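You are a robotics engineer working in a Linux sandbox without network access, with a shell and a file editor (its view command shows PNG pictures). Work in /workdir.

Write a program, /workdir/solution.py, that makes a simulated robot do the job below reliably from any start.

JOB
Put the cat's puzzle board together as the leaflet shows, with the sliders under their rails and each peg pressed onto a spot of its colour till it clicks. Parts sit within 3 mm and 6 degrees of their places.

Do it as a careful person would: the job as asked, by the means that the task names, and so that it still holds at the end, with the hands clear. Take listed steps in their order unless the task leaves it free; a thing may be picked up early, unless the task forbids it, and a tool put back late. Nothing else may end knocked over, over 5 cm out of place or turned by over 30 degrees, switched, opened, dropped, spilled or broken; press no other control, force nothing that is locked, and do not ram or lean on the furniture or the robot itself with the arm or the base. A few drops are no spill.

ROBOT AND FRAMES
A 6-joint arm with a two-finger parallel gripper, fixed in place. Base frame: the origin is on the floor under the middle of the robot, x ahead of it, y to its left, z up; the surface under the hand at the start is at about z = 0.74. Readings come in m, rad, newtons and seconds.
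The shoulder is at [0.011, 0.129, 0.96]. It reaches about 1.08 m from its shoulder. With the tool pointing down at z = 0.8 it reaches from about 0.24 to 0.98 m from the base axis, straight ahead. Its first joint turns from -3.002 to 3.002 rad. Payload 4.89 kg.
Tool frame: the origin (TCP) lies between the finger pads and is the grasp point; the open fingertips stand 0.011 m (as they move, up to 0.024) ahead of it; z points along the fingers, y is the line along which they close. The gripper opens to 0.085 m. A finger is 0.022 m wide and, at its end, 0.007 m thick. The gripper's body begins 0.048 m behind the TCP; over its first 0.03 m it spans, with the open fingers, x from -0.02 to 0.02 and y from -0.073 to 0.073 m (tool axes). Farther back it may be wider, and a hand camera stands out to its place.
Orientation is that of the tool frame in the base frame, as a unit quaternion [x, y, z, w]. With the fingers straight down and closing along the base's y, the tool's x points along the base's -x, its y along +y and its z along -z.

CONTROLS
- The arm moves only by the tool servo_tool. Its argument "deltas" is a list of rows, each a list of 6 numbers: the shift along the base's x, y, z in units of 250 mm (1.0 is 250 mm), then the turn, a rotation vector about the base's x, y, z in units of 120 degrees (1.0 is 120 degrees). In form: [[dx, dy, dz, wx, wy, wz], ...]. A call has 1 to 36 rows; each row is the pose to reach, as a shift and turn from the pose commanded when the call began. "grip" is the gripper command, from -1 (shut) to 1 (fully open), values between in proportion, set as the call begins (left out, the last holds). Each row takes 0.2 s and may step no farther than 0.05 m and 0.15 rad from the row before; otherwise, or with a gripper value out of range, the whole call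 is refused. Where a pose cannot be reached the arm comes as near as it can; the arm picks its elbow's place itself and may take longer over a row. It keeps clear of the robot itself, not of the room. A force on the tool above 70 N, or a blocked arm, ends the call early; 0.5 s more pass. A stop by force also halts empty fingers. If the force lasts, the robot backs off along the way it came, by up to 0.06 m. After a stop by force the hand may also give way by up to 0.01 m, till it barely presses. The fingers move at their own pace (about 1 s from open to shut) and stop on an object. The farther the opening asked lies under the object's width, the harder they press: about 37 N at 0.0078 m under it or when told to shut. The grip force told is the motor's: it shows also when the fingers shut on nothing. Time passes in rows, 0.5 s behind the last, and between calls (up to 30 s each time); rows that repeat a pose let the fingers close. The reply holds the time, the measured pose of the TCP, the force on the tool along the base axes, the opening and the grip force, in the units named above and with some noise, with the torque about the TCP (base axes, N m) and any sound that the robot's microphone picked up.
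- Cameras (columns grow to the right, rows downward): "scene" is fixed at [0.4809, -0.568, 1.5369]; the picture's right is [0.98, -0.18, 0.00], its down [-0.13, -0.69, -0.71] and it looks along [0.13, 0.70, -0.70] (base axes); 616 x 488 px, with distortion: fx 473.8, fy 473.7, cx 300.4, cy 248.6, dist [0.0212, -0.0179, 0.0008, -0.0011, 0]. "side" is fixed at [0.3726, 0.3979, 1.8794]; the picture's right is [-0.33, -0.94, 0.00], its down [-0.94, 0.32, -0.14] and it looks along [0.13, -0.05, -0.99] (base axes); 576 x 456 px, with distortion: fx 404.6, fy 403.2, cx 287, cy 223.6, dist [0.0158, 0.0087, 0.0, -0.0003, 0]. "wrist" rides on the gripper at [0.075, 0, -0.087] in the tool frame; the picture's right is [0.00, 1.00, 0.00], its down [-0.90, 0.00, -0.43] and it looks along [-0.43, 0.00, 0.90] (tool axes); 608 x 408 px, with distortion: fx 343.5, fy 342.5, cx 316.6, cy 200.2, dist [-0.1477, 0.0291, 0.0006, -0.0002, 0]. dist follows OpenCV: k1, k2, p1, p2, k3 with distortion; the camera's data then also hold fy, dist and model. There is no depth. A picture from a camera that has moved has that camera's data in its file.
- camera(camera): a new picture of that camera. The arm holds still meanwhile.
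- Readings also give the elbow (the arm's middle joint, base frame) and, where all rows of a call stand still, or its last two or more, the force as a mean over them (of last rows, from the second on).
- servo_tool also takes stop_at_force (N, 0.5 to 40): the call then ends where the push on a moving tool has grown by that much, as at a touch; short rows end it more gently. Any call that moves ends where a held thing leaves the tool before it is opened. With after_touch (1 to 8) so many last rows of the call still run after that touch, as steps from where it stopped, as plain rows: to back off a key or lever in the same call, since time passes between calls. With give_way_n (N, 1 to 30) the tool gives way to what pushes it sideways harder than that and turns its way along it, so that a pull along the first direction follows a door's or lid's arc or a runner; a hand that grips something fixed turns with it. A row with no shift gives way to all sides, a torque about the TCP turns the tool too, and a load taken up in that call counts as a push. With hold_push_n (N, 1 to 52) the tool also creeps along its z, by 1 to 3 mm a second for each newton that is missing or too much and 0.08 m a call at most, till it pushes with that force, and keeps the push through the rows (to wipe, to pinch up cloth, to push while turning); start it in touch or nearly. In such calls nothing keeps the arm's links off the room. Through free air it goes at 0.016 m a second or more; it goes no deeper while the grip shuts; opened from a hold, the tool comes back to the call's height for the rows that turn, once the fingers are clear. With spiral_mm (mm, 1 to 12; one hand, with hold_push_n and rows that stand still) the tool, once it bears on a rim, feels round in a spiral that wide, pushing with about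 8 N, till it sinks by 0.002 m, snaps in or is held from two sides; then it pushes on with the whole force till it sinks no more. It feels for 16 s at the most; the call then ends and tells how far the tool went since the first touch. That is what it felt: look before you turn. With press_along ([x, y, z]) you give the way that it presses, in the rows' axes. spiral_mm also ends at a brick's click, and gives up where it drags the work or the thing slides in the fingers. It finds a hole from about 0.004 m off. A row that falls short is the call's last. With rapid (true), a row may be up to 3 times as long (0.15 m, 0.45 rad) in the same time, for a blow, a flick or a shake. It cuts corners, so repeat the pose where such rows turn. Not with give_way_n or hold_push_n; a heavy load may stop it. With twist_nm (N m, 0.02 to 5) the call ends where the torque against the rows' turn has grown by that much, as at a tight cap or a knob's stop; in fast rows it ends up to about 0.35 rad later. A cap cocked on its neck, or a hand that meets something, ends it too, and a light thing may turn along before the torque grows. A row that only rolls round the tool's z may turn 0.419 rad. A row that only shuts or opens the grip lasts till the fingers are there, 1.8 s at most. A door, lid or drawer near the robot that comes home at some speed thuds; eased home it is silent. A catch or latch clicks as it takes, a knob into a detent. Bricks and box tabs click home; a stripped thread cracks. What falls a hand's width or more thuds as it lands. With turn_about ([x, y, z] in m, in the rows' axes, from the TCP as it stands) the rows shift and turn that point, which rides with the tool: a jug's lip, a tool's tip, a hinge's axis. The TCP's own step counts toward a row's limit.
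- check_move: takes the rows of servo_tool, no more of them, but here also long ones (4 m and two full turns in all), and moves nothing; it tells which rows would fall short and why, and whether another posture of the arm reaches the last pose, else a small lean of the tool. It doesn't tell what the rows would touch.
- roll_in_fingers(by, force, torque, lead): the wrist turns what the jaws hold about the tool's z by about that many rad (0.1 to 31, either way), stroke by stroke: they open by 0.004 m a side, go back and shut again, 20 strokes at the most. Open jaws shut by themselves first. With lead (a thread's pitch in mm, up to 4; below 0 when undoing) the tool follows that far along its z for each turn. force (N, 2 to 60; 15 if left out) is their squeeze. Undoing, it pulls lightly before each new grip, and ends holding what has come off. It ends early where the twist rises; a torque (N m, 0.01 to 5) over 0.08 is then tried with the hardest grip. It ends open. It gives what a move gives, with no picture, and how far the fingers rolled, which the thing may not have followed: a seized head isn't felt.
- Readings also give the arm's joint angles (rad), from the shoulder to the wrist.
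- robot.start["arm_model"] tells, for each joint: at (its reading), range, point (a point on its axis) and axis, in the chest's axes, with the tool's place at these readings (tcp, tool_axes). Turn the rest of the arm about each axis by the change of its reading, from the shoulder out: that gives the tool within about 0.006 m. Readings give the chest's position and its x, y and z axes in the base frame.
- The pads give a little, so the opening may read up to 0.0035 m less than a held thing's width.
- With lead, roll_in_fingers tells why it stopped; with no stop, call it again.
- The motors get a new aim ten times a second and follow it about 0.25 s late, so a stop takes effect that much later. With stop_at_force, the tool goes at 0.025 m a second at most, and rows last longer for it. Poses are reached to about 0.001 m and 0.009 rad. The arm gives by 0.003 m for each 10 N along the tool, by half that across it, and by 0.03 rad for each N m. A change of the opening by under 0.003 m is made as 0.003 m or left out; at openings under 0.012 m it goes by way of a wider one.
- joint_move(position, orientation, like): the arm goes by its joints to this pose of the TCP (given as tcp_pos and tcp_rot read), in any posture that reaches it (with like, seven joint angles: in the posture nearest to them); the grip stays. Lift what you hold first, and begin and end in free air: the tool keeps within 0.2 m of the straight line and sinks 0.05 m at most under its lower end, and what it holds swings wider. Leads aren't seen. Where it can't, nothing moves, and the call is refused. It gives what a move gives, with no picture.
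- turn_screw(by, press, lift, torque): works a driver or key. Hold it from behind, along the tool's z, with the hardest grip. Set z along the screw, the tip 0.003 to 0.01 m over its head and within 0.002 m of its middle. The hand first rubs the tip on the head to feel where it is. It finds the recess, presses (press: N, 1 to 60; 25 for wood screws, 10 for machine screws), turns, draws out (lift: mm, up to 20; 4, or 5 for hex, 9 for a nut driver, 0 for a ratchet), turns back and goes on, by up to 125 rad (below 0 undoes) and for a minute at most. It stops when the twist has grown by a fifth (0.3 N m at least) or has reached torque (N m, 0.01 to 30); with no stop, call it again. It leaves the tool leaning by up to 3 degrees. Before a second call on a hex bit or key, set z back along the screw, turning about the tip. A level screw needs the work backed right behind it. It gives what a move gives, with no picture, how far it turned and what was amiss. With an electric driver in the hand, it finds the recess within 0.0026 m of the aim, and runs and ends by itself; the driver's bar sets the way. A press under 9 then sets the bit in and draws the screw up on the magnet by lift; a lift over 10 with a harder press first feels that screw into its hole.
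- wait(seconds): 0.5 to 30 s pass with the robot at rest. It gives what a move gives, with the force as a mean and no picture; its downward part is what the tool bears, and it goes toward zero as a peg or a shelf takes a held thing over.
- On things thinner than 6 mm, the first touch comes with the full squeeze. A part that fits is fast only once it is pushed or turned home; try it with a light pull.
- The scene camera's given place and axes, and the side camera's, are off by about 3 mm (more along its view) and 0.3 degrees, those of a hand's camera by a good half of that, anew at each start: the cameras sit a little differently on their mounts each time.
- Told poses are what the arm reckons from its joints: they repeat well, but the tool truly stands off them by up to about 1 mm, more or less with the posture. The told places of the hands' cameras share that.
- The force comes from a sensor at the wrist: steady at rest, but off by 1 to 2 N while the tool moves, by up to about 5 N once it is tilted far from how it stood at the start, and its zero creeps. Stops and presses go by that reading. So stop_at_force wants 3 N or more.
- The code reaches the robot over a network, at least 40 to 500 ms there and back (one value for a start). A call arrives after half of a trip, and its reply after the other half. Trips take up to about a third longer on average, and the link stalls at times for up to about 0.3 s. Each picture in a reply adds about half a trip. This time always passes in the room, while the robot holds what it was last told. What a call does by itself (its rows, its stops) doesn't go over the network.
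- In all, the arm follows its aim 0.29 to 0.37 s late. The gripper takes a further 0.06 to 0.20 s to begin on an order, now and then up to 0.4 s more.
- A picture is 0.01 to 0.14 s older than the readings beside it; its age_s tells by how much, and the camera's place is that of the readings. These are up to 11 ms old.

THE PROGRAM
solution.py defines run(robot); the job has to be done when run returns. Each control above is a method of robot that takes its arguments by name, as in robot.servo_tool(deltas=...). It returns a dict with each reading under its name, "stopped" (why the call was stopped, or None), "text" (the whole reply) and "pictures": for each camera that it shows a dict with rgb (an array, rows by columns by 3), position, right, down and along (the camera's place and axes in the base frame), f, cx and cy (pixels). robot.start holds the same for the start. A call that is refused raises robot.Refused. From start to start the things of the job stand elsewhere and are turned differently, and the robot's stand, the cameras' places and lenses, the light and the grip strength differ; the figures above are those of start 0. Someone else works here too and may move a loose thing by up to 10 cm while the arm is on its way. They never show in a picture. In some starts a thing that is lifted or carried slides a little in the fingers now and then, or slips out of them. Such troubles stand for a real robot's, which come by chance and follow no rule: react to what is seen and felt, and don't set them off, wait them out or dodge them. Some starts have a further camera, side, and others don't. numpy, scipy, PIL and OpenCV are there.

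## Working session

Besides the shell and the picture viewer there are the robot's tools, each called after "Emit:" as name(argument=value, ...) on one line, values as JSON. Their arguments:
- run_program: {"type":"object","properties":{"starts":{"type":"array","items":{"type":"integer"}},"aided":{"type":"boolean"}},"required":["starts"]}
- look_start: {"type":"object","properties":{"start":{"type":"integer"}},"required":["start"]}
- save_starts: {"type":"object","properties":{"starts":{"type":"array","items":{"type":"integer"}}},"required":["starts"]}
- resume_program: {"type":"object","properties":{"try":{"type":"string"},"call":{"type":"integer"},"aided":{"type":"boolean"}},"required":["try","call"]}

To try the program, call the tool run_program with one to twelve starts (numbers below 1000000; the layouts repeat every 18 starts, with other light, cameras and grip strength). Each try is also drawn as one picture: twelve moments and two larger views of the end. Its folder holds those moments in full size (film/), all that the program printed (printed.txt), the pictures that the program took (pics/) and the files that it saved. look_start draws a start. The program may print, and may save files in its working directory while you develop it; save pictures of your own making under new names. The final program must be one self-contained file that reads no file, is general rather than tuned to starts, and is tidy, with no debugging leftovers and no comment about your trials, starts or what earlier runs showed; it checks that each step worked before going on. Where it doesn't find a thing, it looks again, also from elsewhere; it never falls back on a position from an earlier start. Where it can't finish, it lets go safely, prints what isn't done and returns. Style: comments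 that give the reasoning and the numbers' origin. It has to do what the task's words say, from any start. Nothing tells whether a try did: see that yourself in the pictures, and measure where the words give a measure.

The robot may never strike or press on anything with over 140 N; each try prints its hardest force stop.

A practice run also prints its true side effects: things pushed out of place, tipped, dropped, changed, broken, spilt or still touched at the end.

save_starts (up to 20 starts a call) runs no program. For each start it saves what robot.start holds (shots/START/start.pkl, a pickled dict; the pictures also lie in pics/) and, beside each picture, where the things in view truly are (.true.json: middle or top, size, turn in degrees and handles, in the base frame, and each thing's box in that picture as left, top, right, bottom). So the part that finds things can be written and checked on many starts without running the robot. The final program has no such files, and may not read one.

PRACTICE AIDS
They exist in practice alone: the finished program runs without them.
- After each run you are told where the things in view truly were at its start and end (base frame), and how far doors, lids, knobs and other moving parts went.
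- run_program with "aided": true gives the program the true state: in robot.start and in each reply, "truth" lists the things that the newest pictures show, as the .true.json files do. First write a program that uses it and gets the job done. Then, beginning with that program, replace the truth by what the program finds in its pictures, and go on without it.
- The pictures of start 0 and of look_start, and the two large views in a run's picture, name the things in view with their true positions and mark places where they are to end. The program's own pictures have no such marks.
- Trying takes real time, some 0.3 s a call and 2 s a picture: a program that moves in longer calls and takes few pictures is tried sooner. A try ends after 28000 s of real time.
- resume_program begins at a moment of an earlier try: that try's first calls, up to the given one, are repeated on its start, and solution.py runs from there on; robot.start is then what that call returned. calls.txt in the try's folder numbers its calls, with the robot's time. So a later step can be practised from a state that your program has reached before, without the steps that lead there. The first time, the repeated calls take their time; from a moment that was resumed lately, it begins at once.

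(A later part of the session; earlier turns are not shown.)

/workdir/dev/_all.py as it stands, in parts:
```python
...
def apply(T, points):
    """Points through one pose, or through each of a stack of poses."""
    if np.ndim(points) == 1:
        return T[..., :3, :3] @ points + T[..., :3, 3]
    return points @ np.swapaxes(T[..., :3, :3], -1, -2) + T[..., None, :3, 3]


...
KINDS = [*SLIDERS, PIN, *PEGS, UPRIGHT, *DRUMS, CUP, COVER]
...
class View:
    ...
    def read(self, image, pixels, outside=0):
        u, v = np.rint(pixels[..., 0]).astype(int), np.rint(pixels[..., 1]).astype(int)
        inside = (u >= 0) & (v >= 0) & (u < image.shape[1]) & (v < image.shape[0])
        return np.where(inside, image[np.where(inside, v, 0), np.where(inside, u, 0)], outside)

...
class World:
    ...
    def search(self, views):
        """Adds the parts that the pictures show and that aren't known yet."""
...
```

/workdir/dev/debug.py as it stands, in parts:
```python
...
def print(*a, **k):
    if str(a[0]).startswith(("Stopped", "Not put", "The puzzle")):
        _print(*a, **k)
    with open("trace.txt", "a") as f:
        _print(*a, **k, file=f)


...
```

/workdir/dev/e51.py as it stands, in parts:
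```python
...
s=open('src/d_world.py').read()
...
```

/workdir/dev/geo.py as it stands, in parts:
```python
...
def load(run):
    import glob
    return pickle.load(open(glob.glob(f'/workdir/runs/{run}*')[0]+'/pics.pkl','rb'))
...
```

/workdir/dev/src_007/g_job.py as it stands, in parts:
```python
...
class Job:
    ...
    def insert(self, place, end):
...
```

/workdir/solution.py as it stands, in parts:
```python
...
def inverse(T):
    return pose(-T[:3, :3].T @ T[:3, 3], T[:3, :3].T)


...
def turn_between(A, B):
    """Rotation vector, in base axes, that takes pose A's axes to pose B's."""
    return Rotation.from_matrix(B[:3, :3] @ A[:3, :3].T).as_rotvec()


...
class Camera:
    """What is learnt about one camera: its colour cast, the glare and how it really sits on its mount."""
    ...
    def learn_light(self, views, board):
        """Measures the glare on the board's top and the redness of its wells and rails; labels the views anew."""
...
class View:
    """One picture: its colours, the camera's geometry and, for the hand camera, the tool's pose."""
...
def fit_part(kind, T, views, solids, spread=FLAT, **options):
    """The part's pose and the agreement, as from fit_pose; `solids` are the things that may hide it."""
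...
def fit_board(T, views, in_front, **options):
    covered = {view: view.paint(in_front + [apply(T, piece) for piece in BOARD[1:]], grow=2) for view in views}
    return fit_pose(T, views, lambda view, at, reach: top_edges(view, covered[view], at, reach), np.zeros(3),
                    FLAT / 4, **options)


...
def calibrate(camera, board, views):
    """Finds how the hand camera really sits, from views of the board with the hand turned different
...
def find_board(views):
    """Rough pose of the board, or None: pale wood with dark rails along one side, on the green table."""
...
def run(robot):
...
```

```bash
cd /workdir; cat > dev/slips.py <<'EOF'
import glob,re,pickle,numpy as np
np.set_printoptions(precision=0,suppress=True,linewidth=200)
num=lambda s:np.array(s.split(),float)
for f in sorted(glob.glob('/workdir/runs/0[2-5]*/trace.txt')):
    L=open(f).read().splitlines()
    if not any('left the tool' in l for l in L): continue
    log=pickle.load(open(f.replace('trace.txt','log.pkl'),'rb'))
    head=None;prev=None
    for i,l in enumerate(L):
        if l.startswith('== '): head=l
        m=re.match(r'\s+(\d+) t=([\d.]+) rows (\d+) (.*?) ?p=\[(.*?)\]',l)
        if not m: continue
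        n,t,rows,p=int(m[1]),float(m[2]),int(m[3]),num(m[5])
        if 'left the tool' in l and head and ('peg' in head or 'pin' in head):
            name=head[3:].split(' t=')[0]
            row=re.search(r'row (\d+)',l)
            before=[e for e in log if e['n']<n and e.get('truth')]
            after=[e for e in log if e['n']>n and e.get('truth')][:9]
            same=lambda t:all(x in t['name'] for x in name.split())
            old=[np.array(t['centre'])*1000 for e in log if e['n']<n for t in (e.get('truth') or []) if same(t)]
            new=[]
            for e in after:
                for t in e['truth']:
                    c=np.array(t['centre'])*1000
                    if same(t) and all(np.linalg.norm(c-o)>4 for o in old) and all(np.linalg.norm(c-o)>4 for o in new): new.append(c)
            d=p-prev
            print(f.split('/')[-2],name,re.search(r'w \d+ tilt \S+',head)[0],'row',row and row[1],'/',rows,'at',p,'moved',d,'->',[(c-p).round().tolist() for c in new][:2])
        prev=p
EOF
python dev/slips.py
```

```text
033_start112 teal peg w 22 tilt 50>50 row 16 / 20 at [ 656. -462.  808.] moved [  4. -21.  11.] -> []
033_start112 teal peg w 22 tilt 50>50 row 19 / 22 at [ 646. -439.  804.] moved [35. 14.  8.] -> []
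033_start112 orange peg w 22 tilt 44>50 row 2 / 2 at [ 577. -506.  799.] moved [ 0.  0. 32.] -> [[-14.0, -39.0, -49.0], [38.0, 49.0, 0.0]]
033_start253 teal peg w 22 tilt 50>50 row 8 / 11 at [ 703. -212.  806.] moved [-35. -20.  -2.] -> []
033_start51021 teal peg w 22 tilt 10>10 row 15 / 21 at [ 810. -132.  806.] moved [-163.  -68.  -15.] -> []
033_start51021 orange peg w 22 tilt 16>16 row 16 / 17 at [ 768. -180.  816.] moved [-201. -165.  -13.] -> []
037_start4006 orange peg w 22 tilt 44>50 row 2 / 2 at [ 678. -379.  800.] moved [ 0. -0. 32.] -> []
041_start102 orange peg w 22 tilt 44>50 row 7 / 7 at [ 694. -426.  807.] moved [-3. -1. -3.] -> []
041_start102 orange peg w 22 tilt 44>50 row 19 / 22 at [701. 318. 847.] moved [-56. 320. -95.] -> []
041_start107 orange peg w 22 tilt 44>50 row 5 / 22 at [ 579. -342.  803.] moved [3. 5. 4.] -> []
041_start107 orange peg w 22 tilt 44>50 row 1 / 16 at [ 584. -345.  799.] moved [0. 0. 0.] -> []
045_start114 teal peg w 22 tilt 50>50 row 2 / 2 at [ 673. -206.  796.] moved [ 0. -0. -7.] -> [[9.0, -2.0, -46.0], [-15.0, 8.0, -9.0]]
045_start115 orange peg w 21 tilt 0>0 row 7 / 19 at [729.  85. 846.] moved [64. 30. 34.] -> []
045_start115 orange peg w 21 tilt 0>0 row 1 / 1 at [ 788. -150.  846.] moved [0. 0. 3.] -> []
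045_start115 orange peg w 21 tilt 0>0 row 3 / 5 at [ 788. -150.  884.] moved [-0. -0. 38.] -> []
045_start116 orange peg w 21 tilt 0>0 row 4 / 21 at [ 739. -163.  830.] moved [25. 54. 14.] -> []
046_start113 teal peg w 20 tilt 0>0 row 4 / 6 at [811.  58. 799.] moved [ 0. -1.  6.] -> []
048_start116 orange peg w 19 tilt 0>0 row 1 / 1 at [841. 106. 808.] moved [1. 1. 7.] -> []
052_start259 teal peg w 22 tilt 50>50 row 2 / 2 at [ 707. -285.  796.] moved [ 0. -0. -8.] -> []
052_start259 orange peg w 22 tilt 44>50 row 6 / 22 at [ 720. -289.  804.] moved [-1.  2.  5.] -> []
052_start276 orange peg w 21 tilt 0>0 row 12 / 22 at [703.  11. 863.] moved [ 45. 209.  51.] -> []
052_start276 orange peg w 22 tilt 44>50 row 22 / 22 at [ 719. -203.  809.] moved [-111.   20.   10.] -> [[27.0, -0.0, -29.0], [25.0, -1.0, -59.0]]
052_start283 orange peg w 22 tilt 44>50 row 2 / 2 at [892. -96. 799.] moved [ 0.  0. 32.] -> []
```

```bash
cd /workdir; cat > dev/slips.py <<'EOF'
import glob,re,pickle,sys,numpy as np
sys.path.insert(0,'/workdir'); import solution as S
np.set_printoptions(precision=0,suppress=True,linewidth=200)
num=lambda s:np.array(s.split(),float)
for f in sorted(glob.glob('/workdir/runs/0[2-5]*/trace.txt')):
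    L=open(f).read().splitlines()
    if not any('left the tool' in l or 'slipped out' in l for l in L): continue
    log=pickle.load(open(f.replace('trace.txt','log.pkl'),'rb'))
    head=None;prev=None
    for i,l in enumerate(L):
        if l.startswith('== '): head=l
        m=re.match(r'\s+(\d+) t=([\d.]+) rows (\d+) (.*?) ?p=\[(.*?)\]',l)
        if not m: continue
        n,t,rows,p=int(m[1]),float(m[2]),int(m[3]),num(m[5])
        if 'left the tool' in l and head:
            name=head[3:].split(' t=')[0]
            row=re.search(r'row (\d+)',l)
            nxt=next((int(re.search(r'call (\d+)',x)[1]) for x in L[i:] if x.startswith('== ')),10**9)
            mid=lambda k,T:S.apply(T,S.KINDS[k].middle)*1000
            b=[e for e in log if e['n']<n][-1]
            a=[e for e in log if e['n']<=nxt+4][-1]
            old=[mid(k,T) for j,(k,T,pl) in enumerate(b['parts']) if S.KINDS[k].name==name]
            new=[mid(k,T) for k,T,pl in a['parts'] if S.KINDS[k].name==name and pl is None]
            new=[c for c in new if all(np.linalg.norm(c-o)>4 for o in old)]
            d=p-prev
            print(f.split('/')[-2][:16].ljust(15),name.ljust(13),re.search(r'w \d+ tilt \S+',head)[0],'row',row and row[1],'/',rows,'at',p,'moved',d,'->',[(c-p).round().tolist() for c in new][:2])
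        prev=p
EOF
python dev/slips.py
```

```text
033_start112    teal peg      w 22 tilt 50>50 row 16 / 20 at [ 656. -462.  808.] moved [  4. -21.  11.] -> [[-34.0, 6.0, -58.0]]
033_start112    teal peg      w 22 tilt 50>50 row 19 / 22 at [ 646. -439.  804.] moved [35. 14.  8.] -> [[96.0, 3.0, -54.0]]
033_start112    orange peg    w 22 tilt 44>50 row 2 / 2 at [ 577. -506.  799.] moved [ 0.  0. 32.] -> [[-14.0, -39.0, -49.0]]
033_start116    cup           w 46 tilt 0>0 row 6 / 22 at [790. 275. 844.] moved [ 23. -73.  28.] -> [[-6.0, 11.0, -86.0]]
033_start208    red slider    w 19 tilt 10>10 row 15 / 22 at [ 761. -237.  831.] moved [-69. 268.  15.] -> [[14.0, -48.0, -78.0]]
033_start253    teal peg      w 22 tilt 50>50 row 8 / 11 at [ 703. -212.  806.] moved [-35. -20.  -2.] -> [[-14.0, 24.0, -56.0]]
033_start256    cup           w 46 tilt 0>0 row 15 / 21 at [582. -58. 844.] moved [ -38. -267.   28.] -> [[5.0, 35.0, -86.0]]
033_start287    upright       w 14 tilt 0>0 row 10 / 22 at [828. 212. 853.] moved [ -69. -163.   21.] -> [[28.0, 63.0, -70.0]]
033_start51021  red slider    w 19 tilt 0>0 row 4 / 13 at [ 716. -158.  822.] moved [25. 65. 12.] -> [[-15.0, -47.0, -69.0]]
033_start51021  teal peg      w 22 tilt 10>10 row 15 / 21 at [ 810. -132.  806.] moved [-163.  -68.  -15.] -> [[31.0, 6.0, -49.0]]
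033_start51021  orange peg    w 22 tilt 16>16 row 16 / 17 at [ 768. -180.  816.] moved [-201. -165.  -13.] -> [[125.0, 10.0, -66.0]]
037_start4006   orange peg    w 22 tilt 44>50 row 2 / 2 at [ 678. -379.  800.] moved [ 0. -0. 32.] -> [[-5.0, -16.0, -50.0]]
041_start100    purple drum   w 44 tilt 0>0 row 2 / 2 at [726. 226. 829.] moved [-1.  1. 46.] -> []
041_start100    purple drum   w 79 tilt 0>0 row 3 / 5 at [731. 282. 842.] moved [ 0.  0. 41.] -> [[14.0, 23.0, -83.0]]
041_start100    cup           w 46 tilt 5>20 row 3 / 3 at [768. -36. 905.] moved [-1.  0. 64.] -> []
041_start100    cover         w 19 tilt 0>0 row 6 / 11 at [ 785. -177.  846.] moved [69. 61. 36.] -> [[17.0, -39.0, -91.0]]
041_start102    red slider    w 19 tilt 0>0 row 2 / 2 at [ 800. -320.  810.] moved [ 1.  0. 32.] -> [[-1.0, -0.0, -57.0]]
041_start102    orange peg    w 22 tilt 44>50 row 7 / 7 at [ 694. -426.  807.] moved [-3. -1. -3.] -> [[29.0, 639.0, -57.0]]
041_start102    orange peg    w 22 tilt 44>50 row 19 / 22 at [701. 318. 847.] moved [-56. 320. -95.] -> [[22.0, -106.0, -97.0]]
041_start105    purple drum   w 44 tilt 0>0 row 2 / 2 at [ 907. -126.  830.] moved [-1. -0. 42.] -> []
041_start107    orange peg    w 22 tilt 44>50 row 5 / 22 at [ 579. -342.  803.] moved [3. 5. 4.] -> [[3.0, -4.0, -53.0]]
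041_start107    orange peg    w 22 tilt 44>50 row 1 / 16 at [ 584. -345.  799.] moved [0. 0. 0.] -> [[-6.0, -7.0, -49.0]]
045_start110    purple drum   w 79 tilt 10>0 row 16 / 16 at [714. 314. 803.] moved [-34. 175. -54.] -> [[64.0, -3.0, -44.0]]
045_start114    teal peg      w 22 tilt 50>50 row 2 / 2 at [ 673. -206.  796.] moved [ 0. -0. -7.] -> [[9.0, -1.0, -46.0]]
045_start115    orange peg    w 21 tilt 0>0 row 7 / 19 at [729.  85. 846.] moved [64. 30. 34.] -> [[-33.0, -24.0, -77.0]]
045_start115    orange peg    w 21 tilt 0>0 row 1 / 1 at [ 788. -150.  846.] moved [0. 0. 3.] -> [[-0.0, 0.0, -53.0]]
045_start115    orange peg    w 21 tilt 0>0 row 3 / 5 at [ 788. -150.  884.] moved [-0. -0. 38.] -> [[-0.0, 0.0, -91.0]]
045_start115    upright       w 14 tilt 8>10 row 1 / 1 at [902.  95. 822.] moved [-4. -0. -2.] -> []
045_start115    upright       w 44 tilt 0>0 row 9 / 22 at [824. 358. 862.] moved [  34. -120.   16.] -> [[-10.0, -42.0, -115.0], [140.0, -1003.0, -110.0]]
045_start116    orange peg    w 21 tilt 0>0 row 4 / 21 at [ 739. -163.  830.] moved [25. 54. 14.] -> [[-4.0, -3.0, -80.0]]
046_start113    teal peg      w 20 tilt 0>0 row 4 / 6 at [811.  58. 799.] moved [ 0. -1.  6.] -> []
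048_start116    orange peg    w 19 tilt 0>0 row 1 / 1 at [841. 106. 808.] moved [1. 1. 7.] -> []
052_start247    cup           w 46 tilt 0>0 row 10 / 21 at [730. 249. 825.] moved [   8. -177.    9.] -> [[0.0, 54.0, -67.0]]
052_start259    teal peg      w 22 tilt 50>50 row 2 / 2 at [ 707. -285.  796.] moved [ 0. -0. -8.] -> [[88.0, -93.0, -46.0]]
052_start259    orange peg    w 22 tilt 44>50 row 6 / 22 at [ 720. -289.  804.] moved [-1.  2.  5.] -> [[-1.0, -10.0, -54.0]]
052_start259    cup           w 46 tilt 0>0 row 2 / 2 at [657. 331. 816.] moved [-1. -0. 32.] -> [[-1.0, 10.0, -58.0]]
052_start276    orange peg    w 21 tilt 0>0 row 12 / 22 at [703.  11. 863.] moved [ 45. 209.  51.] -> [[-11.0, -46.0, -70.0]]
052_start276    orange peg    w 22 tilt 44>50 row 22 / 22 at [ 719. -203.  809.] moved [-111.   20.   10.] -> [[251.0, 11.0, -59.0]]
052_start276    cover         w 19 tilt 0>0 row 4 / 17 at [ 658. -254.  824.] moved [39. 55. 16.] -> [[-43.0, -18.0, -69.0]]
052_start283    orange peg    w 22 tilt 44>50 row 2 / 2 at [892. -96. 799.] moved [ 0.  0. 32.] -> [[-5.0, -1.0, -49.0]]
052_start283    cup           w 46 tilt 0>0 row 2 / 2 at [784. 240. 816.] moved [-0. -0. 32.] -> [[-3.0, 11.0, -58.0]]
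052_start295    cover         w 19 tilt 0>0 row 6 / 11 at [ 871. -169.  841.] moved [46. 65. 32.] -> [[8.0, -14.0, -86.0]]
053_start318    purple drum   w 44 tilt 20>20 row 4 / 22 at [948. 263. 813.] moved [-12. -31.  11.] -> [[34.0, 44.0, -54.0]]
```

```bash
cd /workdir; cat > dev/ends_all.py <<'EOF'
"""An independent fit of every part's shift from its place, in the last close-ups of a run."""
import sys,glob,json,numpy as np
sys.path.insert(0,'/workdir')
import solution as S
from PIL import Image
def load(p):
    j=json.load(open(p[:-4]+'.json')); j['rgb']=np.array(Image.open(p).convert('RGB')); return j
for d in sorted(glob.glob(f'/workdir/runs/{sys.argv[1]}_start*'),key=lambda d:int(d.split('start')[1])):
    if 'put together' not in open(d+'/printed.txt').read(): print(d.split('/')[-1],'unfinished'); continue
    ps=sorted(glob.glob(d+'/pics/*_wrist.png'),key=lambda p:int(p.split('/')[-1].split('_')[0]))
    cam=S.Camera(); first=[S.View(load(p),cam,0.085) for p in ps[1:10]]
    B0=S.find_board(first[:6]); cam.learn_light(first[:6],B0)
    S.calibrate(cam,S.fit_board(B0,first[6:],[],reaches=(12,8,5))[0],first)
    views=[S.View(load(p),cam,0.085) for p in ps[-3:]]
    B=S.find_board(views)
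    seats=lambda B:[S.apply(B@pl.pose,pc) for pl in S.PLACES for pc in pl.kind.pieces]
    for _ in range(2): B,ag,_n=S.fit_board(B,views,seats(B),reaches=(12,8,5,3))
    out=[]
    for pl in S.PLACES:
        if pl.kind in S.SLIDERS or pl.kind in (S.PIN,S.UPRIGHT,S.COVER):
            solids=[(B,S.BOARD_PLANES)]+[(B@q.pose,q.kind.planes) for q in S.PLACES if q is not pl]
            T,a=S.fit_part(pl.kind,B@pl.pose,views,solids,[.004,.004,0,0,0,0 if pl.kind in (S.PIN,S.COVER) else .1])
            D=S.inverse(B)@T
            out.append(f'{pl.kind.name[:3]} {np.hypot(*(D-pl.pose)[:2,3])*1000:.1f}/{np.degrees(np.linalg.norm(S.turn_between(D,pl.pose))):.0f}')
    print(d.split('/')[-1],' '.join(out))
EOF
python dev/ends_all.py 054
```

```text
054_start330 red 1.6/1 yel 0.2/1 blu 0.3/1 sto 0.3/0 upr 0.4/0 upr 0.4/0 upr 0.2/0 cov 0.6/0 cov 0.5/0
054_start331 red 0.8/1 yel 0.3/1 blu 0.2/1 sto 0.5/0 upr 0.7/2 upr 0.5/0 upr 0.1/0 cov 0.4/0 cov 0.2/0
054_start332 unfinished
054_start333 red 1.8/0 yel 1.2/1 blu 0.7/1 sto 0.4/0 upr 0.1/0 upr 0.3/0 upr 0.3/0 cov 0.1/0 cov 0.4/0
054_start334 red 0.6/0 yel 0.5/0 blu 0.3/0 sto 0.3/0 upr 0.5/0 upr 0.5/1 upr 0.2/0 cov 0.8/0 cov 1.1/0
054_start335 red 0.9/0 yel 0.1/1 blu 0.1/1 sto 0.4/0 upr 0.7/0 upr 0.4/0 upr 0.3/0 cov 0.7/0 cov 0.5/0
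054_start336 red 0.4/0 yel 0.9/1 blu 1.1/1 sto 0.5/0 upr 0.1/0 upr 0.4/0 upr 0.3/0 cov 0.6/0 cov 0.5/0
054_start337 red 1.7/0 yel 2.0/1 blu 1.1/0 sto 0.1/0 upr 0.7/0 upr 0.4/0 upr 0.2/0 cov 0.8/0 cov 0.6/0
054_start338 red 0.3/0 yel 0.2/0 blu 0.5/1 sto 0.5/0 upr 0.1/0 upr 0.8/0 upr 0.5/0 cov 1.3/0 cov 1.0/0
054_start339 red 0.4/0 yel 2.8/1 blu 0.2/1 sto 0.3/0 upr 0.7/0 upr 0.7/0 upr 0.5/1 cov 0.8/0 cov 0.7/0
054_start340 red 0.5/1 yel 1.2/0 blu 0.8/0 sto 0.5/0 upr 0.5/0 upr 0.9/0 upr 0.5/0 cov 0.4/0 cov 0.4/0
054_start341 red 0.5/0 yel 0.3/1 blu 0.6/0 sto 0.8/0 upr 0.6/0 upr 0.3/0 upr 0.2/0 cov 0.6/0 cov 0.8/0
```

Emit:
run_program(starts=[342,343,344,345,346,347,348,349,350,351,352,353])

```text
start 342: the program ran to its end; ended at 1077 s after 586 calls; force stops 0; side effects: none; picture: runs/055_start342/film.png
truly, at the start (base frame, m): puzzle board middle [0.756, 0.275, 0.758], turned 95.0 degrees; red slider middle [0.635, -0.235, 0.753], turned 100.0 degrees; yellow slider middle [0.592, -0.073, 0.753], turned -174.0 degrees; blue slider middle [0.534, 0.01, 0.753], turned 111.0 degrees; stop pin middle [0.561, 0.211, 0.761], turned -42.0 degrees; notched upright middle [0.777, 0.518, 0.782], turned 13.0 degrees; notched upright middle [0.833, 0.574, 0.782], turned -147.0 degrees; notched upright middle [0.681, 0.526, 0.782], turned -60.0 degrees; green treat drum middle [0.6, 0.543, 0.759], turned -66.0 degrees; purple treat drum middle [0.668, 0.645, 0.759], turned -11.0 degrees; treat cup middle [0.589, 0.363, 0.758], turned -66.0 degrees; cup cover middle [0.681, -0.024, 0.755], turned -8.0 degrees; treat cup middle [0.511, 0.659, 0.758], turned -171.0 degrees; cup cover middle [0.556, 0.115, 0.755], turned -109.0 degrees; tall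 orange peg middle [0.824, 0.049, 0.75], turned -28.0 degrees; short teal peg middle [0.777, -0.183, 0.75], turned -145.0 degrees
truly, at the end (base frame, m): puzzle board middle [0.753, 0.275, 0.758], turned 95.0 degrees; red slider middle [0.827, 0.179, 0.777], turned 95.0 degrees; yellow slider middle [0.822, 0.229, 0.777], turned -85.0 degrees; blue slider middle [0.817, 0.279, 0.777], turned 94.0 degrees; stop pin middle [0.813, 0.329, 0.768], turned -39.0 degrees; notched upright middle [0.702, 0.141, 0.789], turned -85.0 degrees; notched upright middle [0.686, 0.305, 0.789], turned 95.0 degrees; notched upright middle [0.694, 0.223, 0.789], turned -85.0 degrees; green treat drum middle [0.697, 0.182, 0.819], turned 95.0 degrees; purple treat drum middle [0.69, 0.264, 0.82], turned 96.0 degrees; treat cup middle [0.68, 0.386, 0.765], turned -60.0 degrees; cup cover middle [0.744, 0.393, 0.791], turned 28.0 degrees; treat cup middle [0.744, 0.393, 0.765], turned 168.0 degrees; cup cover middle [0.68, 0.387, 0.791], turned -89.0 degrees; tall orange peg middle [0.757, 0.214, 0.793], turned -123.0 degrees; short teal peg middle [0.746, 0.324, 0.781], turned 171.0 degrees
The puzzle is put together.

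start 343: the program ran to its end; ended at 1161 s after 608 calls; force stops 0; side effects: none; picture: runs/055_start343/film.png
truly, at the start (base frame, m): puzzle board middle [0.809, 0.105, 0.758], turned -90.0 degrees; red slider middle [0.635, -0.208, 0.753], turned 26.0 degrees; yellow slider middle [0.905, -0.272, 0.753], turned -180.0 degrees; blue slider middle [0.745, -0.29, 0.753], turned 54.0 degrees; stop pin middle [0.698, -0.214, 0.761], turned 78.0 degrees; notched upright middle [0.852, 0.47, 0.782], turned -180.0 degrees; notched upright middle [0.661, 0.302, 0.782], turned 123.0 degrees; notched upright middle [0.78, 0.397, 0.782], turned 179.0 degrees; green treat drum middle [0.971, 0.377, 0.759], turned -42.0 degrees; purple treat drum middle [0.903, 0.57, 0.759], turned 144.0 degrees; treat cup middle [0.869, 0.396, 0.758], turned 112.0 degrees; cup cover middle [0.654, -0.338, 0.755], turned 80.0 degrees; treat cup middle [0.649, 0.232, 0.758], turned 38.0 degrees; cup cover middle [0.821, -0.251, 0.755], turned 2.0 degrees; tall orange peg middle [0.618, 0.013, 0.75], turned 15.0 degrees; short teal peg middle [0.872, -0.1, 0.75], turned -96.0 degrees
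truly, at the end (base frame, m): puzzle board middle [0.809, 0.105, 0.758], turned -90.0 degrees; red slider middle [0.744, 0.209, 0.777], turned 90.0 degrees; yellow slider middle [0.746, 0.159, 0.777], turned -90.0 degrees; blue slider middle [0.745, 0.108, 0.777], turned 91.0 degrees; stop pin middle [0.746, 0.057, 0.768], turned 109.0 degrees; notched upright middle [0.873, 0.069, 0.789], turned 90.0 degrees; notched upright middle [0.873, 0.233, 0.789], turned 90.0 degrees; notched upright middle [0.873, 0.151, 0.789], turned 90.0 degrees; green treat drum middle [0.873, 0.193, 0.819], turned -90.0 degrees; purple treat drum middle [0.873, 0.111, 0.819], turned 90.0 degrees; treat cup middle [0.871, -0.012, 0.765], turned 82.0 degrees; cup cover middle [0.808, -0.013, 0.791], turned 110.0 degrees; treat cup middle [0.807, -0.012, 0.765], turned 8.0 degrees; cup cover middle [0.871, -0.012, 0.791], turned 17.0 degrees; tall orange peg middle [0.811, 0.166, 0.793], turned -104.0 degrees; short teal peg middle [0.811, 0.203, 0.781], turned 97.0 degrees
The puzzle is put together.

start 344: the program ran to its end; ended at 1035 s after 598 calls; force stops 0; side effects: none; picture: runs/055_start344/film.png
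truly, at the start (base frame, m): puzzle board middle [0.82, 0.062, 0.758], turned -91.0 degrees; red slider middle [0.777, -0.257, 0.753], turned 59.0 degrees; yellow slider middle [0.699, -0.19, 0.753], turned -97.0 degrees; blue slider middle [0.704, -0.464, 0.753], turned 59.0 degrees; stop pin middle [0.93, -0.215, 0.761], turned -120.0 degrees; notched upright middle [0.647, 0.291, 0.782], turned -87.0 degrees; notched upright middle [0.938, 0.305, 0.782], turned -64.0 degrees; notched upright middle [1.023, 0.248, 0.782], turned 118.0 degrees; green treat drum middle [0.841, 0.345, 0.759], turned 30.0 degrees; purple treat drum middle [0.645, 0.056, 0.759], turned -119.0 degrees; treat cup middle [0.903, 0.446, 0.758], turned -178.0 degrees; cup cover middle [0.8, -0.161, 0.755], turned -128.0 degrees; treat cup middle [0.672, 0.437, 0.758], turned 175.0 degrees; cup cover middle [0.871, -0.512, 0.755], turned 176.0 degrees; tall orange peg middle [0.995, -0.057, 0.75], turned -51.0 degrees; short teal peg middle [0.657, -0.288, 0.75], turned -125.0 degrees
truly, at the end (base frame, m): puzzle board middle [0.817, 0.061, 0.758], turned -91.0 degrees; red slider middle [0.754, 0.167, 0.777], turned 90.0 degrees; yellow slider middle [0.754, 0.116, 0.777], turned -91.0 degrees; blue slider middle [0.753, 0.065, 0.777], turned 89.0 degrees; stop pin middle [0.752, 0.014, 0.768], turned -119.0 degrees; notched upright middle [0.88, 0.025, 0.789], turned -91.0 degrees; notched upright middle [0.882, 0.189, 0.789], turned -91.0 degrees; notched upright middle [0.881, 0.107, 0.789], turned 89.0 degrees; green treat drum middle [0.882, 0.148, 0.819], turned 89.0 degrees; purple treat drum middle [0.88, 0.067, 0.819], turned 89.0 degrees; treat cup middle [0.877, -0.056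, 0.765], turned 137.0 degrees; cup cover middle [0.878, -0.056, 0.791], turned -129.0 degrees; treat cup middle [0.813, -0.055, 0.765], turned 130.0 degrees; cup cover middle [0.814, -0.056, 0.791], turned -170.0 degrees; tall orange peg middle [0.82, 0.196, 0.793], turned -116.0 degrees; short teal peg middle [0.818, 0.011, 0.781], turned -90.0 degrees
Setback: the yellow slider doesn't sit in its place
The puzzle is put together.

start 345: the program ran to its end; ended at 1165 s after 614 calls; force stops 0; side effects: none; picture: runs/055_start345/film.png
truly, at the start (base frame, m): puzzle board middle [0.84, 0.046, 0.758], turned 92.0 degrees; red slider middle [0.947, -0.208, 0.753], turned -70.0 degrees; yellow slider middle [0.682, -0.084, 0.753], turned -126.0 degrees; blue slider middle [0.846, -0.32, 0.753], turned 17.0 degrees; stop pin middle [0.781, -0.356, 0.761], turned 140.0 degrees; notched upright middle [0.743, 0.33, 0.782], turned -92.0 degrees; notched upright middle [0.684, 0.392, 0.782], turned -81.0 degrees; notched upright middle [0.884, 0.282, 0.782], turned -8.0 degrees; green treat drum middle [0.874, 0.363, 0.759], turned 41.0 degrees; purple treat drum middle [0.826, 0.488, 0.759], turned 90.0 degrees; treat cup middle [0.677, 0.063, 0.758], turned 65.0 degrees; cup cover middle [0.948, -0.375, 0.755], turned 31.0 degrees; treat cup middle [0.67, 0.272, 0.758], turned 90.0 degrees; cup cover middle [0.841, -0.471, 0.755], turned 72.0 degrees; tall orange peg middle [0.996, 0.007, 0.75], turned -22.0 degrees; short teal peg middle [0.831, -0.158, 0.75], turned 87.0 degrees
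truly, at the end (base frame, m): puzzle board middle [0.84, 0.046, 0.758], turned 92.0 degrees; red slider middle [0.906, -0.056, 0.777], turned -88.0 degrees; yellow slider middle [0.905, -0.005, 0.777], turned -88.0 degrees; blue slider middle [0.904, 0.046, 0.777], turned 92.0 degrees; stop pin middle [0.903, 0.096, 0.768], turned 172.0 degrees; notched upright middle [0.777, -0.001, 0.789], turned -89.0 degrees; notched upright middle [0.775, 0.08, 0.789], turned -89.0 degrees; notched upright middle [0.779, -0.084, 0.789], turned -89.0 degrees; green treat drum middle [0.779, -0.041, 0.819], turned -89.0 degrees; purple treat drum middle [0.776, 0.04, 0.819], turned -89.0 degrees; treat cup middle [0.775, 0.162, 0.765], turned 67.0 degrees; cup cover middle [0.775, 0.162, 0.791], turned 62.0 degrees; treat cup middle [0.839, 0.164, 0.765], turned 77.0 degrees; cup cover middle [0.839, 0.164, 0.791], turned 119.0 degrees; tall orange peg middle [0.841, -0.089, 0.793], turned 97.0 degrees; short teal peg middle [0.84, -0.052, 0.781], turned -47.0 degrees
Setback: the jaws didn't get the orange peg
The puzzle is put together.

start 346: the program ran to its end; ended at 1221 s after 654 calls; force stops 0; side effects: none; picture: runs/055_start346/film.png
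truly, at the start (base frame, m): puzzle board middle [0.687, -0.153, 0.758], turned -173.0 degrees; red slider middle [0.722, -0.556, 0.753], turned 112.0 degrees; yellow slider middle [0.59, -0.572, 0.753], turned 167.0 degrees; blue slider middle [0.687, -0.429, 0.753], turned -69.0 degrees; stop pin middle [0.576, -0.307, 0.761], turned 130.0 degrees; notched upright middle [0.569, 0.138, 0.782], turned 151.0 degrees; notched upright middle [0.487, -0.026, 0.782], turned -18.0 degrees; notched upright middle [0.822, 0.193, 0.782], turned -29.0 degrees; green treat drum middle [0.864, 0.069, 0.759], turned 9.0 degrees; purple treat drum middle [0.716, 0.047, 0.759], turned -4.0 degrees; treat cup middle [0.585, 0.046, 0.758], turned -94.0 degrees; cup cover middle [0.503, -0.375, 0.755], turned -82.0 degrees; treat cup middle [0.619, 0.208, 0.758], turned -72.0 degrees; cup cover middle [0.651, -0.343, 0.755], turned -124.0 degrees; tall orange peg middle [0.576, -0.506, 0.75], turned -14.0 degrees; short teal peg middle [0.891, -0.509, 0.75], turned 122.0 degrees
truly, at the end (base frame, m): puzzle board middle [0.686, -0.153, 0.758], turned -173.0 degrees; red slider middle [0.781, -0.078, 0.777], turned -173.0 degrees; yellow slider middle [0.731, -0.084, 0.777], turned -173.0 degrees; blue slider middle [0.68, -0.09, 0.777], turned 8.0 degrees; stop pin middle [0.631, -0.096, 0.768], turned 152.0 degrees; notched upright middle [0.658, -0.221, 0.789], turned -173.0 degrees; notched upright middle [0.821, -0.202, 0.789], turned 7.0 degrees; notched upright middle [0.74, -0.211, 0.789], turned -173.0 degrees; green treat drum middle [0.78, -0.207, 0.82], turned 7.0 degrees; purple treat drum middle [0.699, -0.216, 0.82], turned 7.0 degrees; treat cup middle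 [0.576, -0.229, 0.765], turned -116.0 degrees; cup cover middle [0.568, -0.166, 0.791], turned -61.0 degrees; treat cup middle [0.569, -0.165, 0.765], turned -114.0 degrees; cup cover middle [0.575, -0.229, 0.791], turned -118.0 degrees; tall orange peg middle [0.747, -0.148, 0.793], turned 142.0 degrees; short teal peg middle [0.784, -0.144, 0.781], turned -92.0 degrees
Setback: the teal peg has shifted in the jaws
Setback: stopped in row 2: the held thing left the tool; the commanded pose is now the measured one
The puzzle is put together.

start 347: the program ran to its end; ended at 1094 s after 612 calls; force stops 0; side effects: none; picture: runs/055_start347/film.png
truly, at the start (base frame, m): puzzle board middle [0.824, 0.171, 0.758], turned -94.0 degrees; red slider middle [0.911, -0.336, 0.753], turned -116.0 degrees; yellow slider middle [0.677, -0.057, 0.753], turned -18.0 degrees; blue slider middle [0.811, -0.241, 0.753], turned -102.0 degrees; stop pin middle [0.634, 0.209, 0.761], turned 89.0 degrees; notched upright middle [0.913, 0.569, 0.782], turned 122.0 degrees; notched upright middle [0.78, 0.441, 0.782], turned -124.0 degrees; notched upright middle [0.735, 0.524, 0.782], turned -155.0 degrees; green treat drum middle [0.702, 0.604, 0.759], turned 32.0 degrees; purple treat drum middle [0.988, 0.471, 0.759], turned -120.0 degrees; treat cup middle [0.643, 0.363, 0.758], turned -87.0 degrees; cup cover middle [0.66, 0.139, 0.755], turned 151.0 degrees; treat cup middle [0.713, 0.45, 0.758], turned -20.0 degrees; cup cover middle [1.002, -0.128, 0.755], turned -76.0 degrees; tall orange peg middle [0.994, 0.117, 0.75], turned -49.0 degrees; short teal peg middle [0.826, -0.343, 0.75], turned 88.0 degrees
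truly, at the end (base frame, m): puzzle board middle [0.824, 0.172, 0.758], turned -94.0 degrees; red slider middle [0.767, 0.28, 0.777], turned -93.0 degrees; yellow slider middle [0.764, 0.229, 0.777], turned -92.0 degrees; blue slider middle [0.761, 0.178, 0.777], turned -94.0 degrees; stop pin middle [0.757, 0.129, 0.768], turned 85.0 degrees; notched upright middle [0.891, 0.213, 0.789], turned 86.0 degrees; notched upright middle [0.897, 0.295, 0.789], turned -94.0 degrees; notched upright middle [0.886, 0.132, 0.789], turned 86.0 degrees; green treat drum middle [0.895, 0.255, 0.819], turned 86.0 degrees; purple treat drum middle [0.889, 0.173, 0.82], turned -94.0 degrees; treat cup middle [0.815, 0.055, 0.765], turned -107.0 degrees; cup cover middle [0.878, 0.05, 0.791], turned 147.0 degrees; treat cup middle [0.878, 0.05, 0.765], turned -54.0 degrees; cup cover middle [0.815, 0.054, 0.791], turned -66.0 degrees; tall orange peg middle [0.836, 0.307, 0.793], turned -133.0 degrees; short teal peg middle [0.828, 0.196, 0.781], turned -22.0 degrees
Setback: the teal peg is no longer where it was
The puzzle is put together.

start 348: the program ran to its end; ended at 1248 s after 598 calls; force stops 0; side effects: none; picture: runs/055_start348/film.png
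truly, at the start (base frame, m): puzzle board middle [0.74, 0.05, 0.758], turned -90.0 degrees; red slider middle [0.594, -0.448, 0.753], turned -37.0 degrees; yellow slider middle [0.565, -0.152, 0.753], turned 79.0 degrees; blue slider middle [0.699, -0.392, 0.753], turned -145.0 degrees; stop pin middle [0.664, -0.152, 0.761], turned 146.0 degrees; notched upright middle [0.595, 0.131, 0.782], turned -63.0 degrees; notched upright middle [0.584, 0.372, 0.782], turned 79.0 degrees; notched upright middle [0.675, 0.463, 0.782], turned 68.0 degrees; green treat drum middle [0.762, 0.511, 0.759], turned -89.0 degrees; purple treat drum middle [0.559, -0.011, 0.759], turned 35.0 degrees; treat cup middle [0.566, 0.262, 0.758], turned -167.0 degrees; cup cover middle [0.619, -0.31, 0.755], turned -30.0 degrees; treat cup middle [0.697, 0.3, 0.758], turned -20.0 degrees; cup cover middle [1.045, -0.236, 0.755], turned 149.0 degrees; tall orange peg middle [0.748, -0.278, 0.75], turned -4.0 degrees; short teal peg middle [0.523, -0.218, 0.75], turned 95.0 degrees
truly, at the end (base frame, m): puzzle board middle [0.739, 0.05, 0.758], turned -90.0 degrees; red slider middle [0.676, 0.154, 0.777], turned -90.0 degrees; yellow slider middle [0.676, 0.104, 0.777], turned 90.0 degrees; blue slider middle [0.676, 0.054, 0.777], turned -90.0 degrees; stop pin middle [0.676, 0.002, 0.768], turned 161.0 degrees; notched upright middle [0.803, 0.178, 0.789], turned -89.0 degrees; notched upright middle [0.803, 0.096, 0.789], turned 90.0 degrees; notched upright middle [0.803, 0.014, 0.789], turned 90.0 degrees; green treat drum middle [0.804, 0.138, 0.82], turned -90.0 degrees; purple treat drum middle [0.804, 0.056, 0.82], turned -90.0 degrees; treat cup middle [0.738, -0.067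, 0.765], turned 165.0 degrees; cup cover middle [0.801, -0.066, 0.791], turned -1.0 degrees; treat cup middle [0.801, -0.067, 0.765], turned -50.0 degrees; cup cover middle [0.738, -0.066, 0.791], turned 150.0 degrees; tall orange peg middle [0.741, 0.037, 0.793], turned 120.0 degrees; short teal peg middle [0.741, 0.074, 0.781], turned 2.0 degrees
The puzzle is put together.

start 349: the program ran to its end; ended at 1096 s after 630 calls; force stops 0; side effects: none; picture: runs/055_start349/film.png
truly, at the start (base frame, m): puzzle board middle [0.853, 0.006, 0.758], turned -89.0 degrees; red slider middle [0.648, -0.333, 0.753], turned 13.0 degrees; yellow slider middle [0.647, -0.246, 0.753], turned -139.0 degrees; blue slider middle [0.731, -0.268, 0.753], turned 162.0 degrees; stop pin middle [0.691, 0.042, 0.761], turned -69.0 degrees; notched upright middle [0.821, 0.351, 0.782], turned 165.0 degrees; notched upright middle [0.79, 0.477, 0.782], turned -129.0 degrees; notched upright middle [0.941, 0.374, 0.782], turned -50.0 degrees; green treat drum middle [0.742, 0.24, 0.759], turned -74.0 degrees; purple treat drum middle [0.962, 0.284, 0.759], turned -87.0 degrees; treat cup middle [0.657, 0.331, 0.758], turned -144.0 degrees; cup cover middle [0.825, -0.235, 0.755], turned 33.0 degrees; treat cup middle [0.706, 0.435, 0.758], turned -88.0 degrees; cup cover middle [0.691, -0.108, 0.755], turned -46.0 degrees; tall orange peg middle [0.943, -0.304, 0.75], turned 4.0 degrees; short teal peg middle [0.743, -0.343, 0.75], turned 117.0 degrees
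truly, at the end (base frame, m): puzzle board middle [0.853, 0.006, 0.758], turned -89.0 degrees; red slider middle [0.787, 0.108, 0.777], turned 91.0 degrees; yellow slider middle [0.787, 0.058, 0.777], turned -89.0 degrees; blue slider middle [0.789, 0.008, 0.777], turned 91.0 degrees; stop pin middle [0.789, -0.043, 0.768], turned -69.0 degrees; notched upright middle [0.915, 0.135, 0.789], turned 91.0 degrees; notched upright middle [0.917, -0.029, 0.789], turned -89.0 degrees; notched upright middle [0.916, 0.053, 0.789], turned -89.0 degrees; green treat drum middle [0.916, 0.093, 0.819], turned -89.0 degrees; purple treat drum middle [0.918, 0.011, 0.819], turned 91.0 degrees; treat cup middle [0.916, -0.111, 0.765], turned -173.0 degrees; cup cover middle [0.916, -0.111, 0.791], turned 48.0 degrees; treat cup middle [0.852, -0.112, 0.765], turned -132.0 degrees; cup cover middle [0.853, -0.112, 0.791], turned -46.0 degrees; tall orange peg middle [0.854, 0.067, 0.793], turned 124.0 degrees; short teal peg middle [0.854, 0.03, 0.781], turned -55.0 degrees
Setback: the jaws didn't get the red slider
The puzzle is put together.

start 350: the program ran to its end; ended at 1446 s after 670 calls; force stops 0; side effects: none; picture: runs/055_start350/film.png
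truly, at the start (base frame, m): puzzle board middle [0.849, 0.035, 0.758], turned -94.0 degrees; red slider middle [0.752, -0.304, 0.753], turned -113.0 degrees; yellow slider middle [0.587, -0.382, 0.753], turned 120.0 degrees; blue slider middle [0.669, -0.35, 0.753], turned 165.0 degrees; stop pin middle [0.614, -0.081, 0.761], turned -91.0 degrees; notched upright middle [0.678, 0.2, 0.782], turned 61.0 degrees; notched upright middle [0.959, 0.455, 0.782], turned -8.0 degrees; notched upright middle [0.903, 0.325, 0.782], turned 50.0 degrees; green treat drum middle [0.686, 0.451, 0.759], turned 60.0 degrees; purple treat drum middle [0.878, 0.417, 0.759], turned 83.0 degrees; treat cup middle [0.57, 0.162, 0.758], turned -167.0 degrees; cup cover middle [0.832, -0.238, 0.755], turned 57.0 degrees; treat cup middle [0.768, 0.348, 0.758], turned -167.0 degrees; cup cover middle [1.026, -0.228, 0.755], turned -155.0 degrees; tall orange peg middle [0.678, -0.107, 0.75], turned -156.0 degrees; short teal peg middle [0.747, -0.184, 0.75], turned -54.0 degrees
truly, at the end (base frame, m): puzzle board middle [0.851, 0.034, 0.758], turned -94.0 degrees; red slider middle [0.795, 0.142, 0.777], turned -94.0 degrees; yellow slider middle [0.791, 0.092, 0.777], turned 87.0 degrees; blue slider middle [0.788, 0.041, 0.777], turned -94.0 degrees; stop pin middle [0.784, -0.009, 0.768], turned -80.0 degrees; notched upright middle [0.913, -0.007, 0.789], turned 86.0 degrees; notched upright middle [0.918, 0.075, 0.789], turned -93.0 degrees; notched upright middle [0.924, 0.157, 0.789], turned 86.0 degrees; green treat drum middle [0.922, 0.116, 0.819], turned 86.0 degrees; purple treat drum middle [0.917, 0.035, 0.819], turned -94.0 degrees; treat cup middle [0.842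, -0.083, 0.765], turned 175.0 degrees; cup cover middle [0.905, -0.087, 0.791], turned 68.0 degrees; treat cup middle [0.905, -0.087, 0.765], turned 159.0 degrees; cup cover middle [0.842, -0.083, 0.791], turned -159.0 degrees; tall orange peg middle [0.863, 0.169, 0.793], turned 26.0 degrees; short teal peg middle [0.86, 0.132, 0.781], turned -123.0 degrees
Setback: stopped in row 7: the held thing left the tool; the commanded pose is now the measured one
Setback: stopped in row 2: the held thing left the tool; the commanded pose is now the measured one
Setback: the upright doesn't find its way in
The puzzle is put together.

start 351: the program ran to its end; ended at 1099 s after 628 calls; force stops 0; side effects: none; picture: runs/055_start351/film.png
truly, at the start (base frame, m): puzzle board middle [0.838, 0.084, 0.758], turned -89.0 degrees; red slider middle [1.044, -0.3, 0.753], turned 95.0 degrees; yellow slider middle [0.764, -0.404, 0.753], turned 171.0 degrees; blue slider middle [0.975, -0.371, 0.753], turned -18.0 degrees; stop pin middle [0.637, 0.163, 0.761], turned -179.0 degrees; notched upright middle [0.766, 0.322, 0.782], turned 30.0 degrees; notched upright middle [0.974, 0.092, 0.782], turned 178.0 degrees; notched upright middle [0.972, 0.281, 0.782], turned -54.0 degrees; green treat drum middle [0.668, 0.384, 0.759], turned 107.0 degrees; purple treat drum middle [0.694, 0.544, 0.759], turned -35.0 degrees; treat cup middle [0.949, 0.346, 0.758], turned 79.0 degrees; cup cover middle [0.835, -0.238, 0.755], turned -121.0 degrees; treat cup middle [0.669, 0.221, 0.758], turned 151.0 degrees; cup cover middle [0.655, 0.087, 0.755], turned -116.0 degrees; tall orange peg middle [0.746, -0.319, 0.75], turned 76.0 degrees; short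 teal peg middle [0.779, -0.156, 0.75], turned 50.0 degrees
truly, at the end (base frame, m): puzzle board middle [0.838, 0.085, 0.758], turned -89.0 degrees; red slider middle [0.772, 0.188, 0.777], turned 92.0 degrees; yellow slider middle [0.773, 0.137, 0.777], turned -89.0 degrees; blue slider middle [0.774, 0.086, 0.777], turned 91.0 degrees; stop pin middle [0.774, 0.036, 0.768], turned 168.0 degrees; notched upright middle [0.902, 0.05, 0.789], turned 91.0 degrees; notched upright middle [0.899, 0.214, 0.789], turned -89.0 degrees; notched upright middle [0.901, 0.132, 0.789], turned -89.0 degrees; green treat drum middle [0.9, 0.173, 0.819], turned 91.0 degrees; purple treat drum middle [0.902, 0.091, 0.82], turned -89.0 degrees; treat cup middle [0.903, -0.032, 0.765], turned 65.0 degrees; cup cover middle [0.903, -0.031, 0.791], turned -105.0 degrees; treat cup middle [0.838, -0.033, 0.765], turned 121.0 degrees; cup cover middle [0.838, -0.033, 0.791], turned -130.0 degrees; tall orange peg middle [0.84, 0.072, 0.793], turned -91.0 degrees; short teal peg middle [0.838, 0.183, 0.781], turned 180.0 degrees
Setback: stopped in row 4: the held thing left the tool; the commanded pose is now the measured one
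Setback: stopped in row 2: the held thing left the tool; the commanded pose is now the measured one
The puzzle is put together.

start 352: the program ran to its end; ended at 1107 s after 603 calls; force stops 0; side effects: none; picture: runs/055_start352/film.png
truly, at the start (base frame, m): puzzle board middle [0.79, 0.0, 0.758], turned -90.0 degrees; red slider middle [0.833, -0.508, 0.753], turned -101.0 degrees; yellow slider middle [0.615, -0.212, 0.753], turned -72.0 degrees; blue slider middle [1.039, -0.406, 0.753], turned -120.0 degrees; stop pin middle [0.819, -0.201, 0.761], turned -172.0 degrees; notched upright middle [0.581, 0.077, 0.782], turned -59.0 degrees; notched upright middle [0.868, 0.221, 0.782], turned -129.0 degrees; notched upright middle [0.804, 0.301, 0.782], turned -36.0 degrees; green treat drum middle [0.988, 0.317, 0.759], turned 35.0 degrees; purple treat drum middle [0.725, 0.226, 0.759], turned -20.0 degrees; treat cup middle [0.62, 0.163, 0.758], turned -177.0 degrees; cup cover middle [0.879, -0.319, 0.755], turned 15.0 degrees; treat cup middle [0.625, 0.347, 0.758], turned -27.0 degrees; cup cover middle [0.716, -0.238, 0.755], turned -89.0 degrees; tall orange peg middle [0.931, -0.127, 0.75], turned -86.0 degrees; short teal peg middle [0.604, -0.125, 0.75], turned -124.0 degrees
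truly, at the end (base frame, m): puzzle board middle [0.781, -0.001, 0.758], turned -93.0 degrees; red slider middle [0.722, 0.104, 0.777], turned -93.0 degrees; yellow slider middle [0.72, 0.054, 0.777], turned -93.0 degrees; blue slider middle [0.717, 0.004, 0.777], turned -93.0 degrees; stop pin middle [0.715, -0.046, 0.768], turned -158.0 degrees; notched upright middle [0.851, 0.123, 0.789], turned -93.0 degrees; notched upright middle [0.847, 0.041, 0.789], turned -93.0 degrees; notched upright middle [0.843, -0.041, 0.789], turned -93.0 degrees; green treat drum middle [0.848, 0.082, 0.819], turned -93.0 degrees; purple treat drum middle [0.844, 0.0, 0.82], turned -93.0 degrees; treat cup middle [0.836, -0.123, 0.765], turned 164.0 degrees; cup cover middle [0.772, -0.119, 0.791], turned 27.0 degrees; treat cup middle [0.773, -0.12, 0.765], turned -61.0 degrees; cup cover middle [0.836, -0.122, 0.791], turned -77.0 degrees; tall orange peg middle [0.786, 0.06, 0.793], turned 69.0 degrees; short teal peg middle [0.788, 0.097, 0.781], turned 176.0 degrees
The puzzle is put together.

start 353: the program ran to its end; ended at 1495 s after 793 calls; force stops 0; side effects: none; picture: runs/055_start353/film.png
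truly, at the start (base frame, m): puzzle board middle [0.84, 0.05, 0.758], turned -90.0 degrees; red slider middle [0.651, -0.288, 0.753], turned 142.0 degrees; yellow slider middle [0.67, 0.037, 0.753], turned 65.0 degrees; blue slider middle [0.688, -0.206, 0.753], turned -109.0 degrees; stop pin middle [0.632, -0.138, 0.761], turned -110.0 degrees; notched upright middle [0.704, 0.27, 0.782], turned 6.0 degrees; notched upright middle [0.766, 0.559, 0.782], turned 76.0 degrees; notched upright middle [1.003, 0.366, 0.782], turned 120.0 degrees; green treat drum middle [0.715, 0.352, 0.759], turned 71.0 degrees; purple treat drum middle [0.857, 0.416, 0.759], turned 93.0 degrees; treat cup middle [0.681, 0.193, 0.758], turned 5.0 degrees; cup cover middle [0.755, -0.48, 0.755], turned 87.0 degrees; treat cup middle [0.706, 0.473, 0.758], turned 76.0 degrees; cup cover middle [1.064, -0.289, 0.755], turned 178.0 degrees; tall orange peg middle [1.01, 0.039, 0.75], turned 97.0 degrees; short teal peg middle [0.678, -0.437, 0.75], turned -11.0 degrees
truly, at the end (base frame, m): puzzle board middle [0.84, 0.05, 0.758], turned -90.0 degrees; red slider middle [0.775, 0.154, 0.777], turned 91.0 degrees; yellow slider middle [0.776, 0.103, 0.777], turned 92.0 degrees; blue slider middle [0.776, 0.053, 0.777], turned -90.0 degrees; stop pin middle [0.776, 0.002, 0.768], turned -96.0 degrees; notched upright middle [0.903, 0.179, 0.789], turned -90.0 degrees; notched upright middle [0.904, 0.015, 0.789], turned 90.0 degrees; notched upright middle [0.904, 0.097, 0.789], turned 90.0 degrees; green treat drum middle [0.903, 0.138, 0.819], turned 90.0 degrees; purple treat drum middle [0.903, 0.057, 0.819], turned -90.0 degrees; treat cup middle [0.903, -0.067, 0.765],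 turned -10.0 degrees; cup cover middle [0.839, -0.067, 0.791], turned 118.0 degrees; treat cup middle [0.839, -0.067, 0.765], turned 31.0 degrees; cup cover middle [0.902, -0.066, 0.791], turned 175.0 degrees; tall orange peg middle [0.841, 0.111, 0.793], turned -104.0 degrees; short teal peg middle [0.842, 0.0, 0.781], turned -168.0 degrees
Setback: stopped in row 5: the held thing left the tool; the commanded pose is now the measured one
Setback: stopped in row 11: the held thing left the tool; the commanded pose is now the measured one
Setback: the teal peg has shifted in the jaws
Setback: the orange peg has shifted in the jaws
Setback: the orange peg is fast to the board
The puzzle is put together.
```

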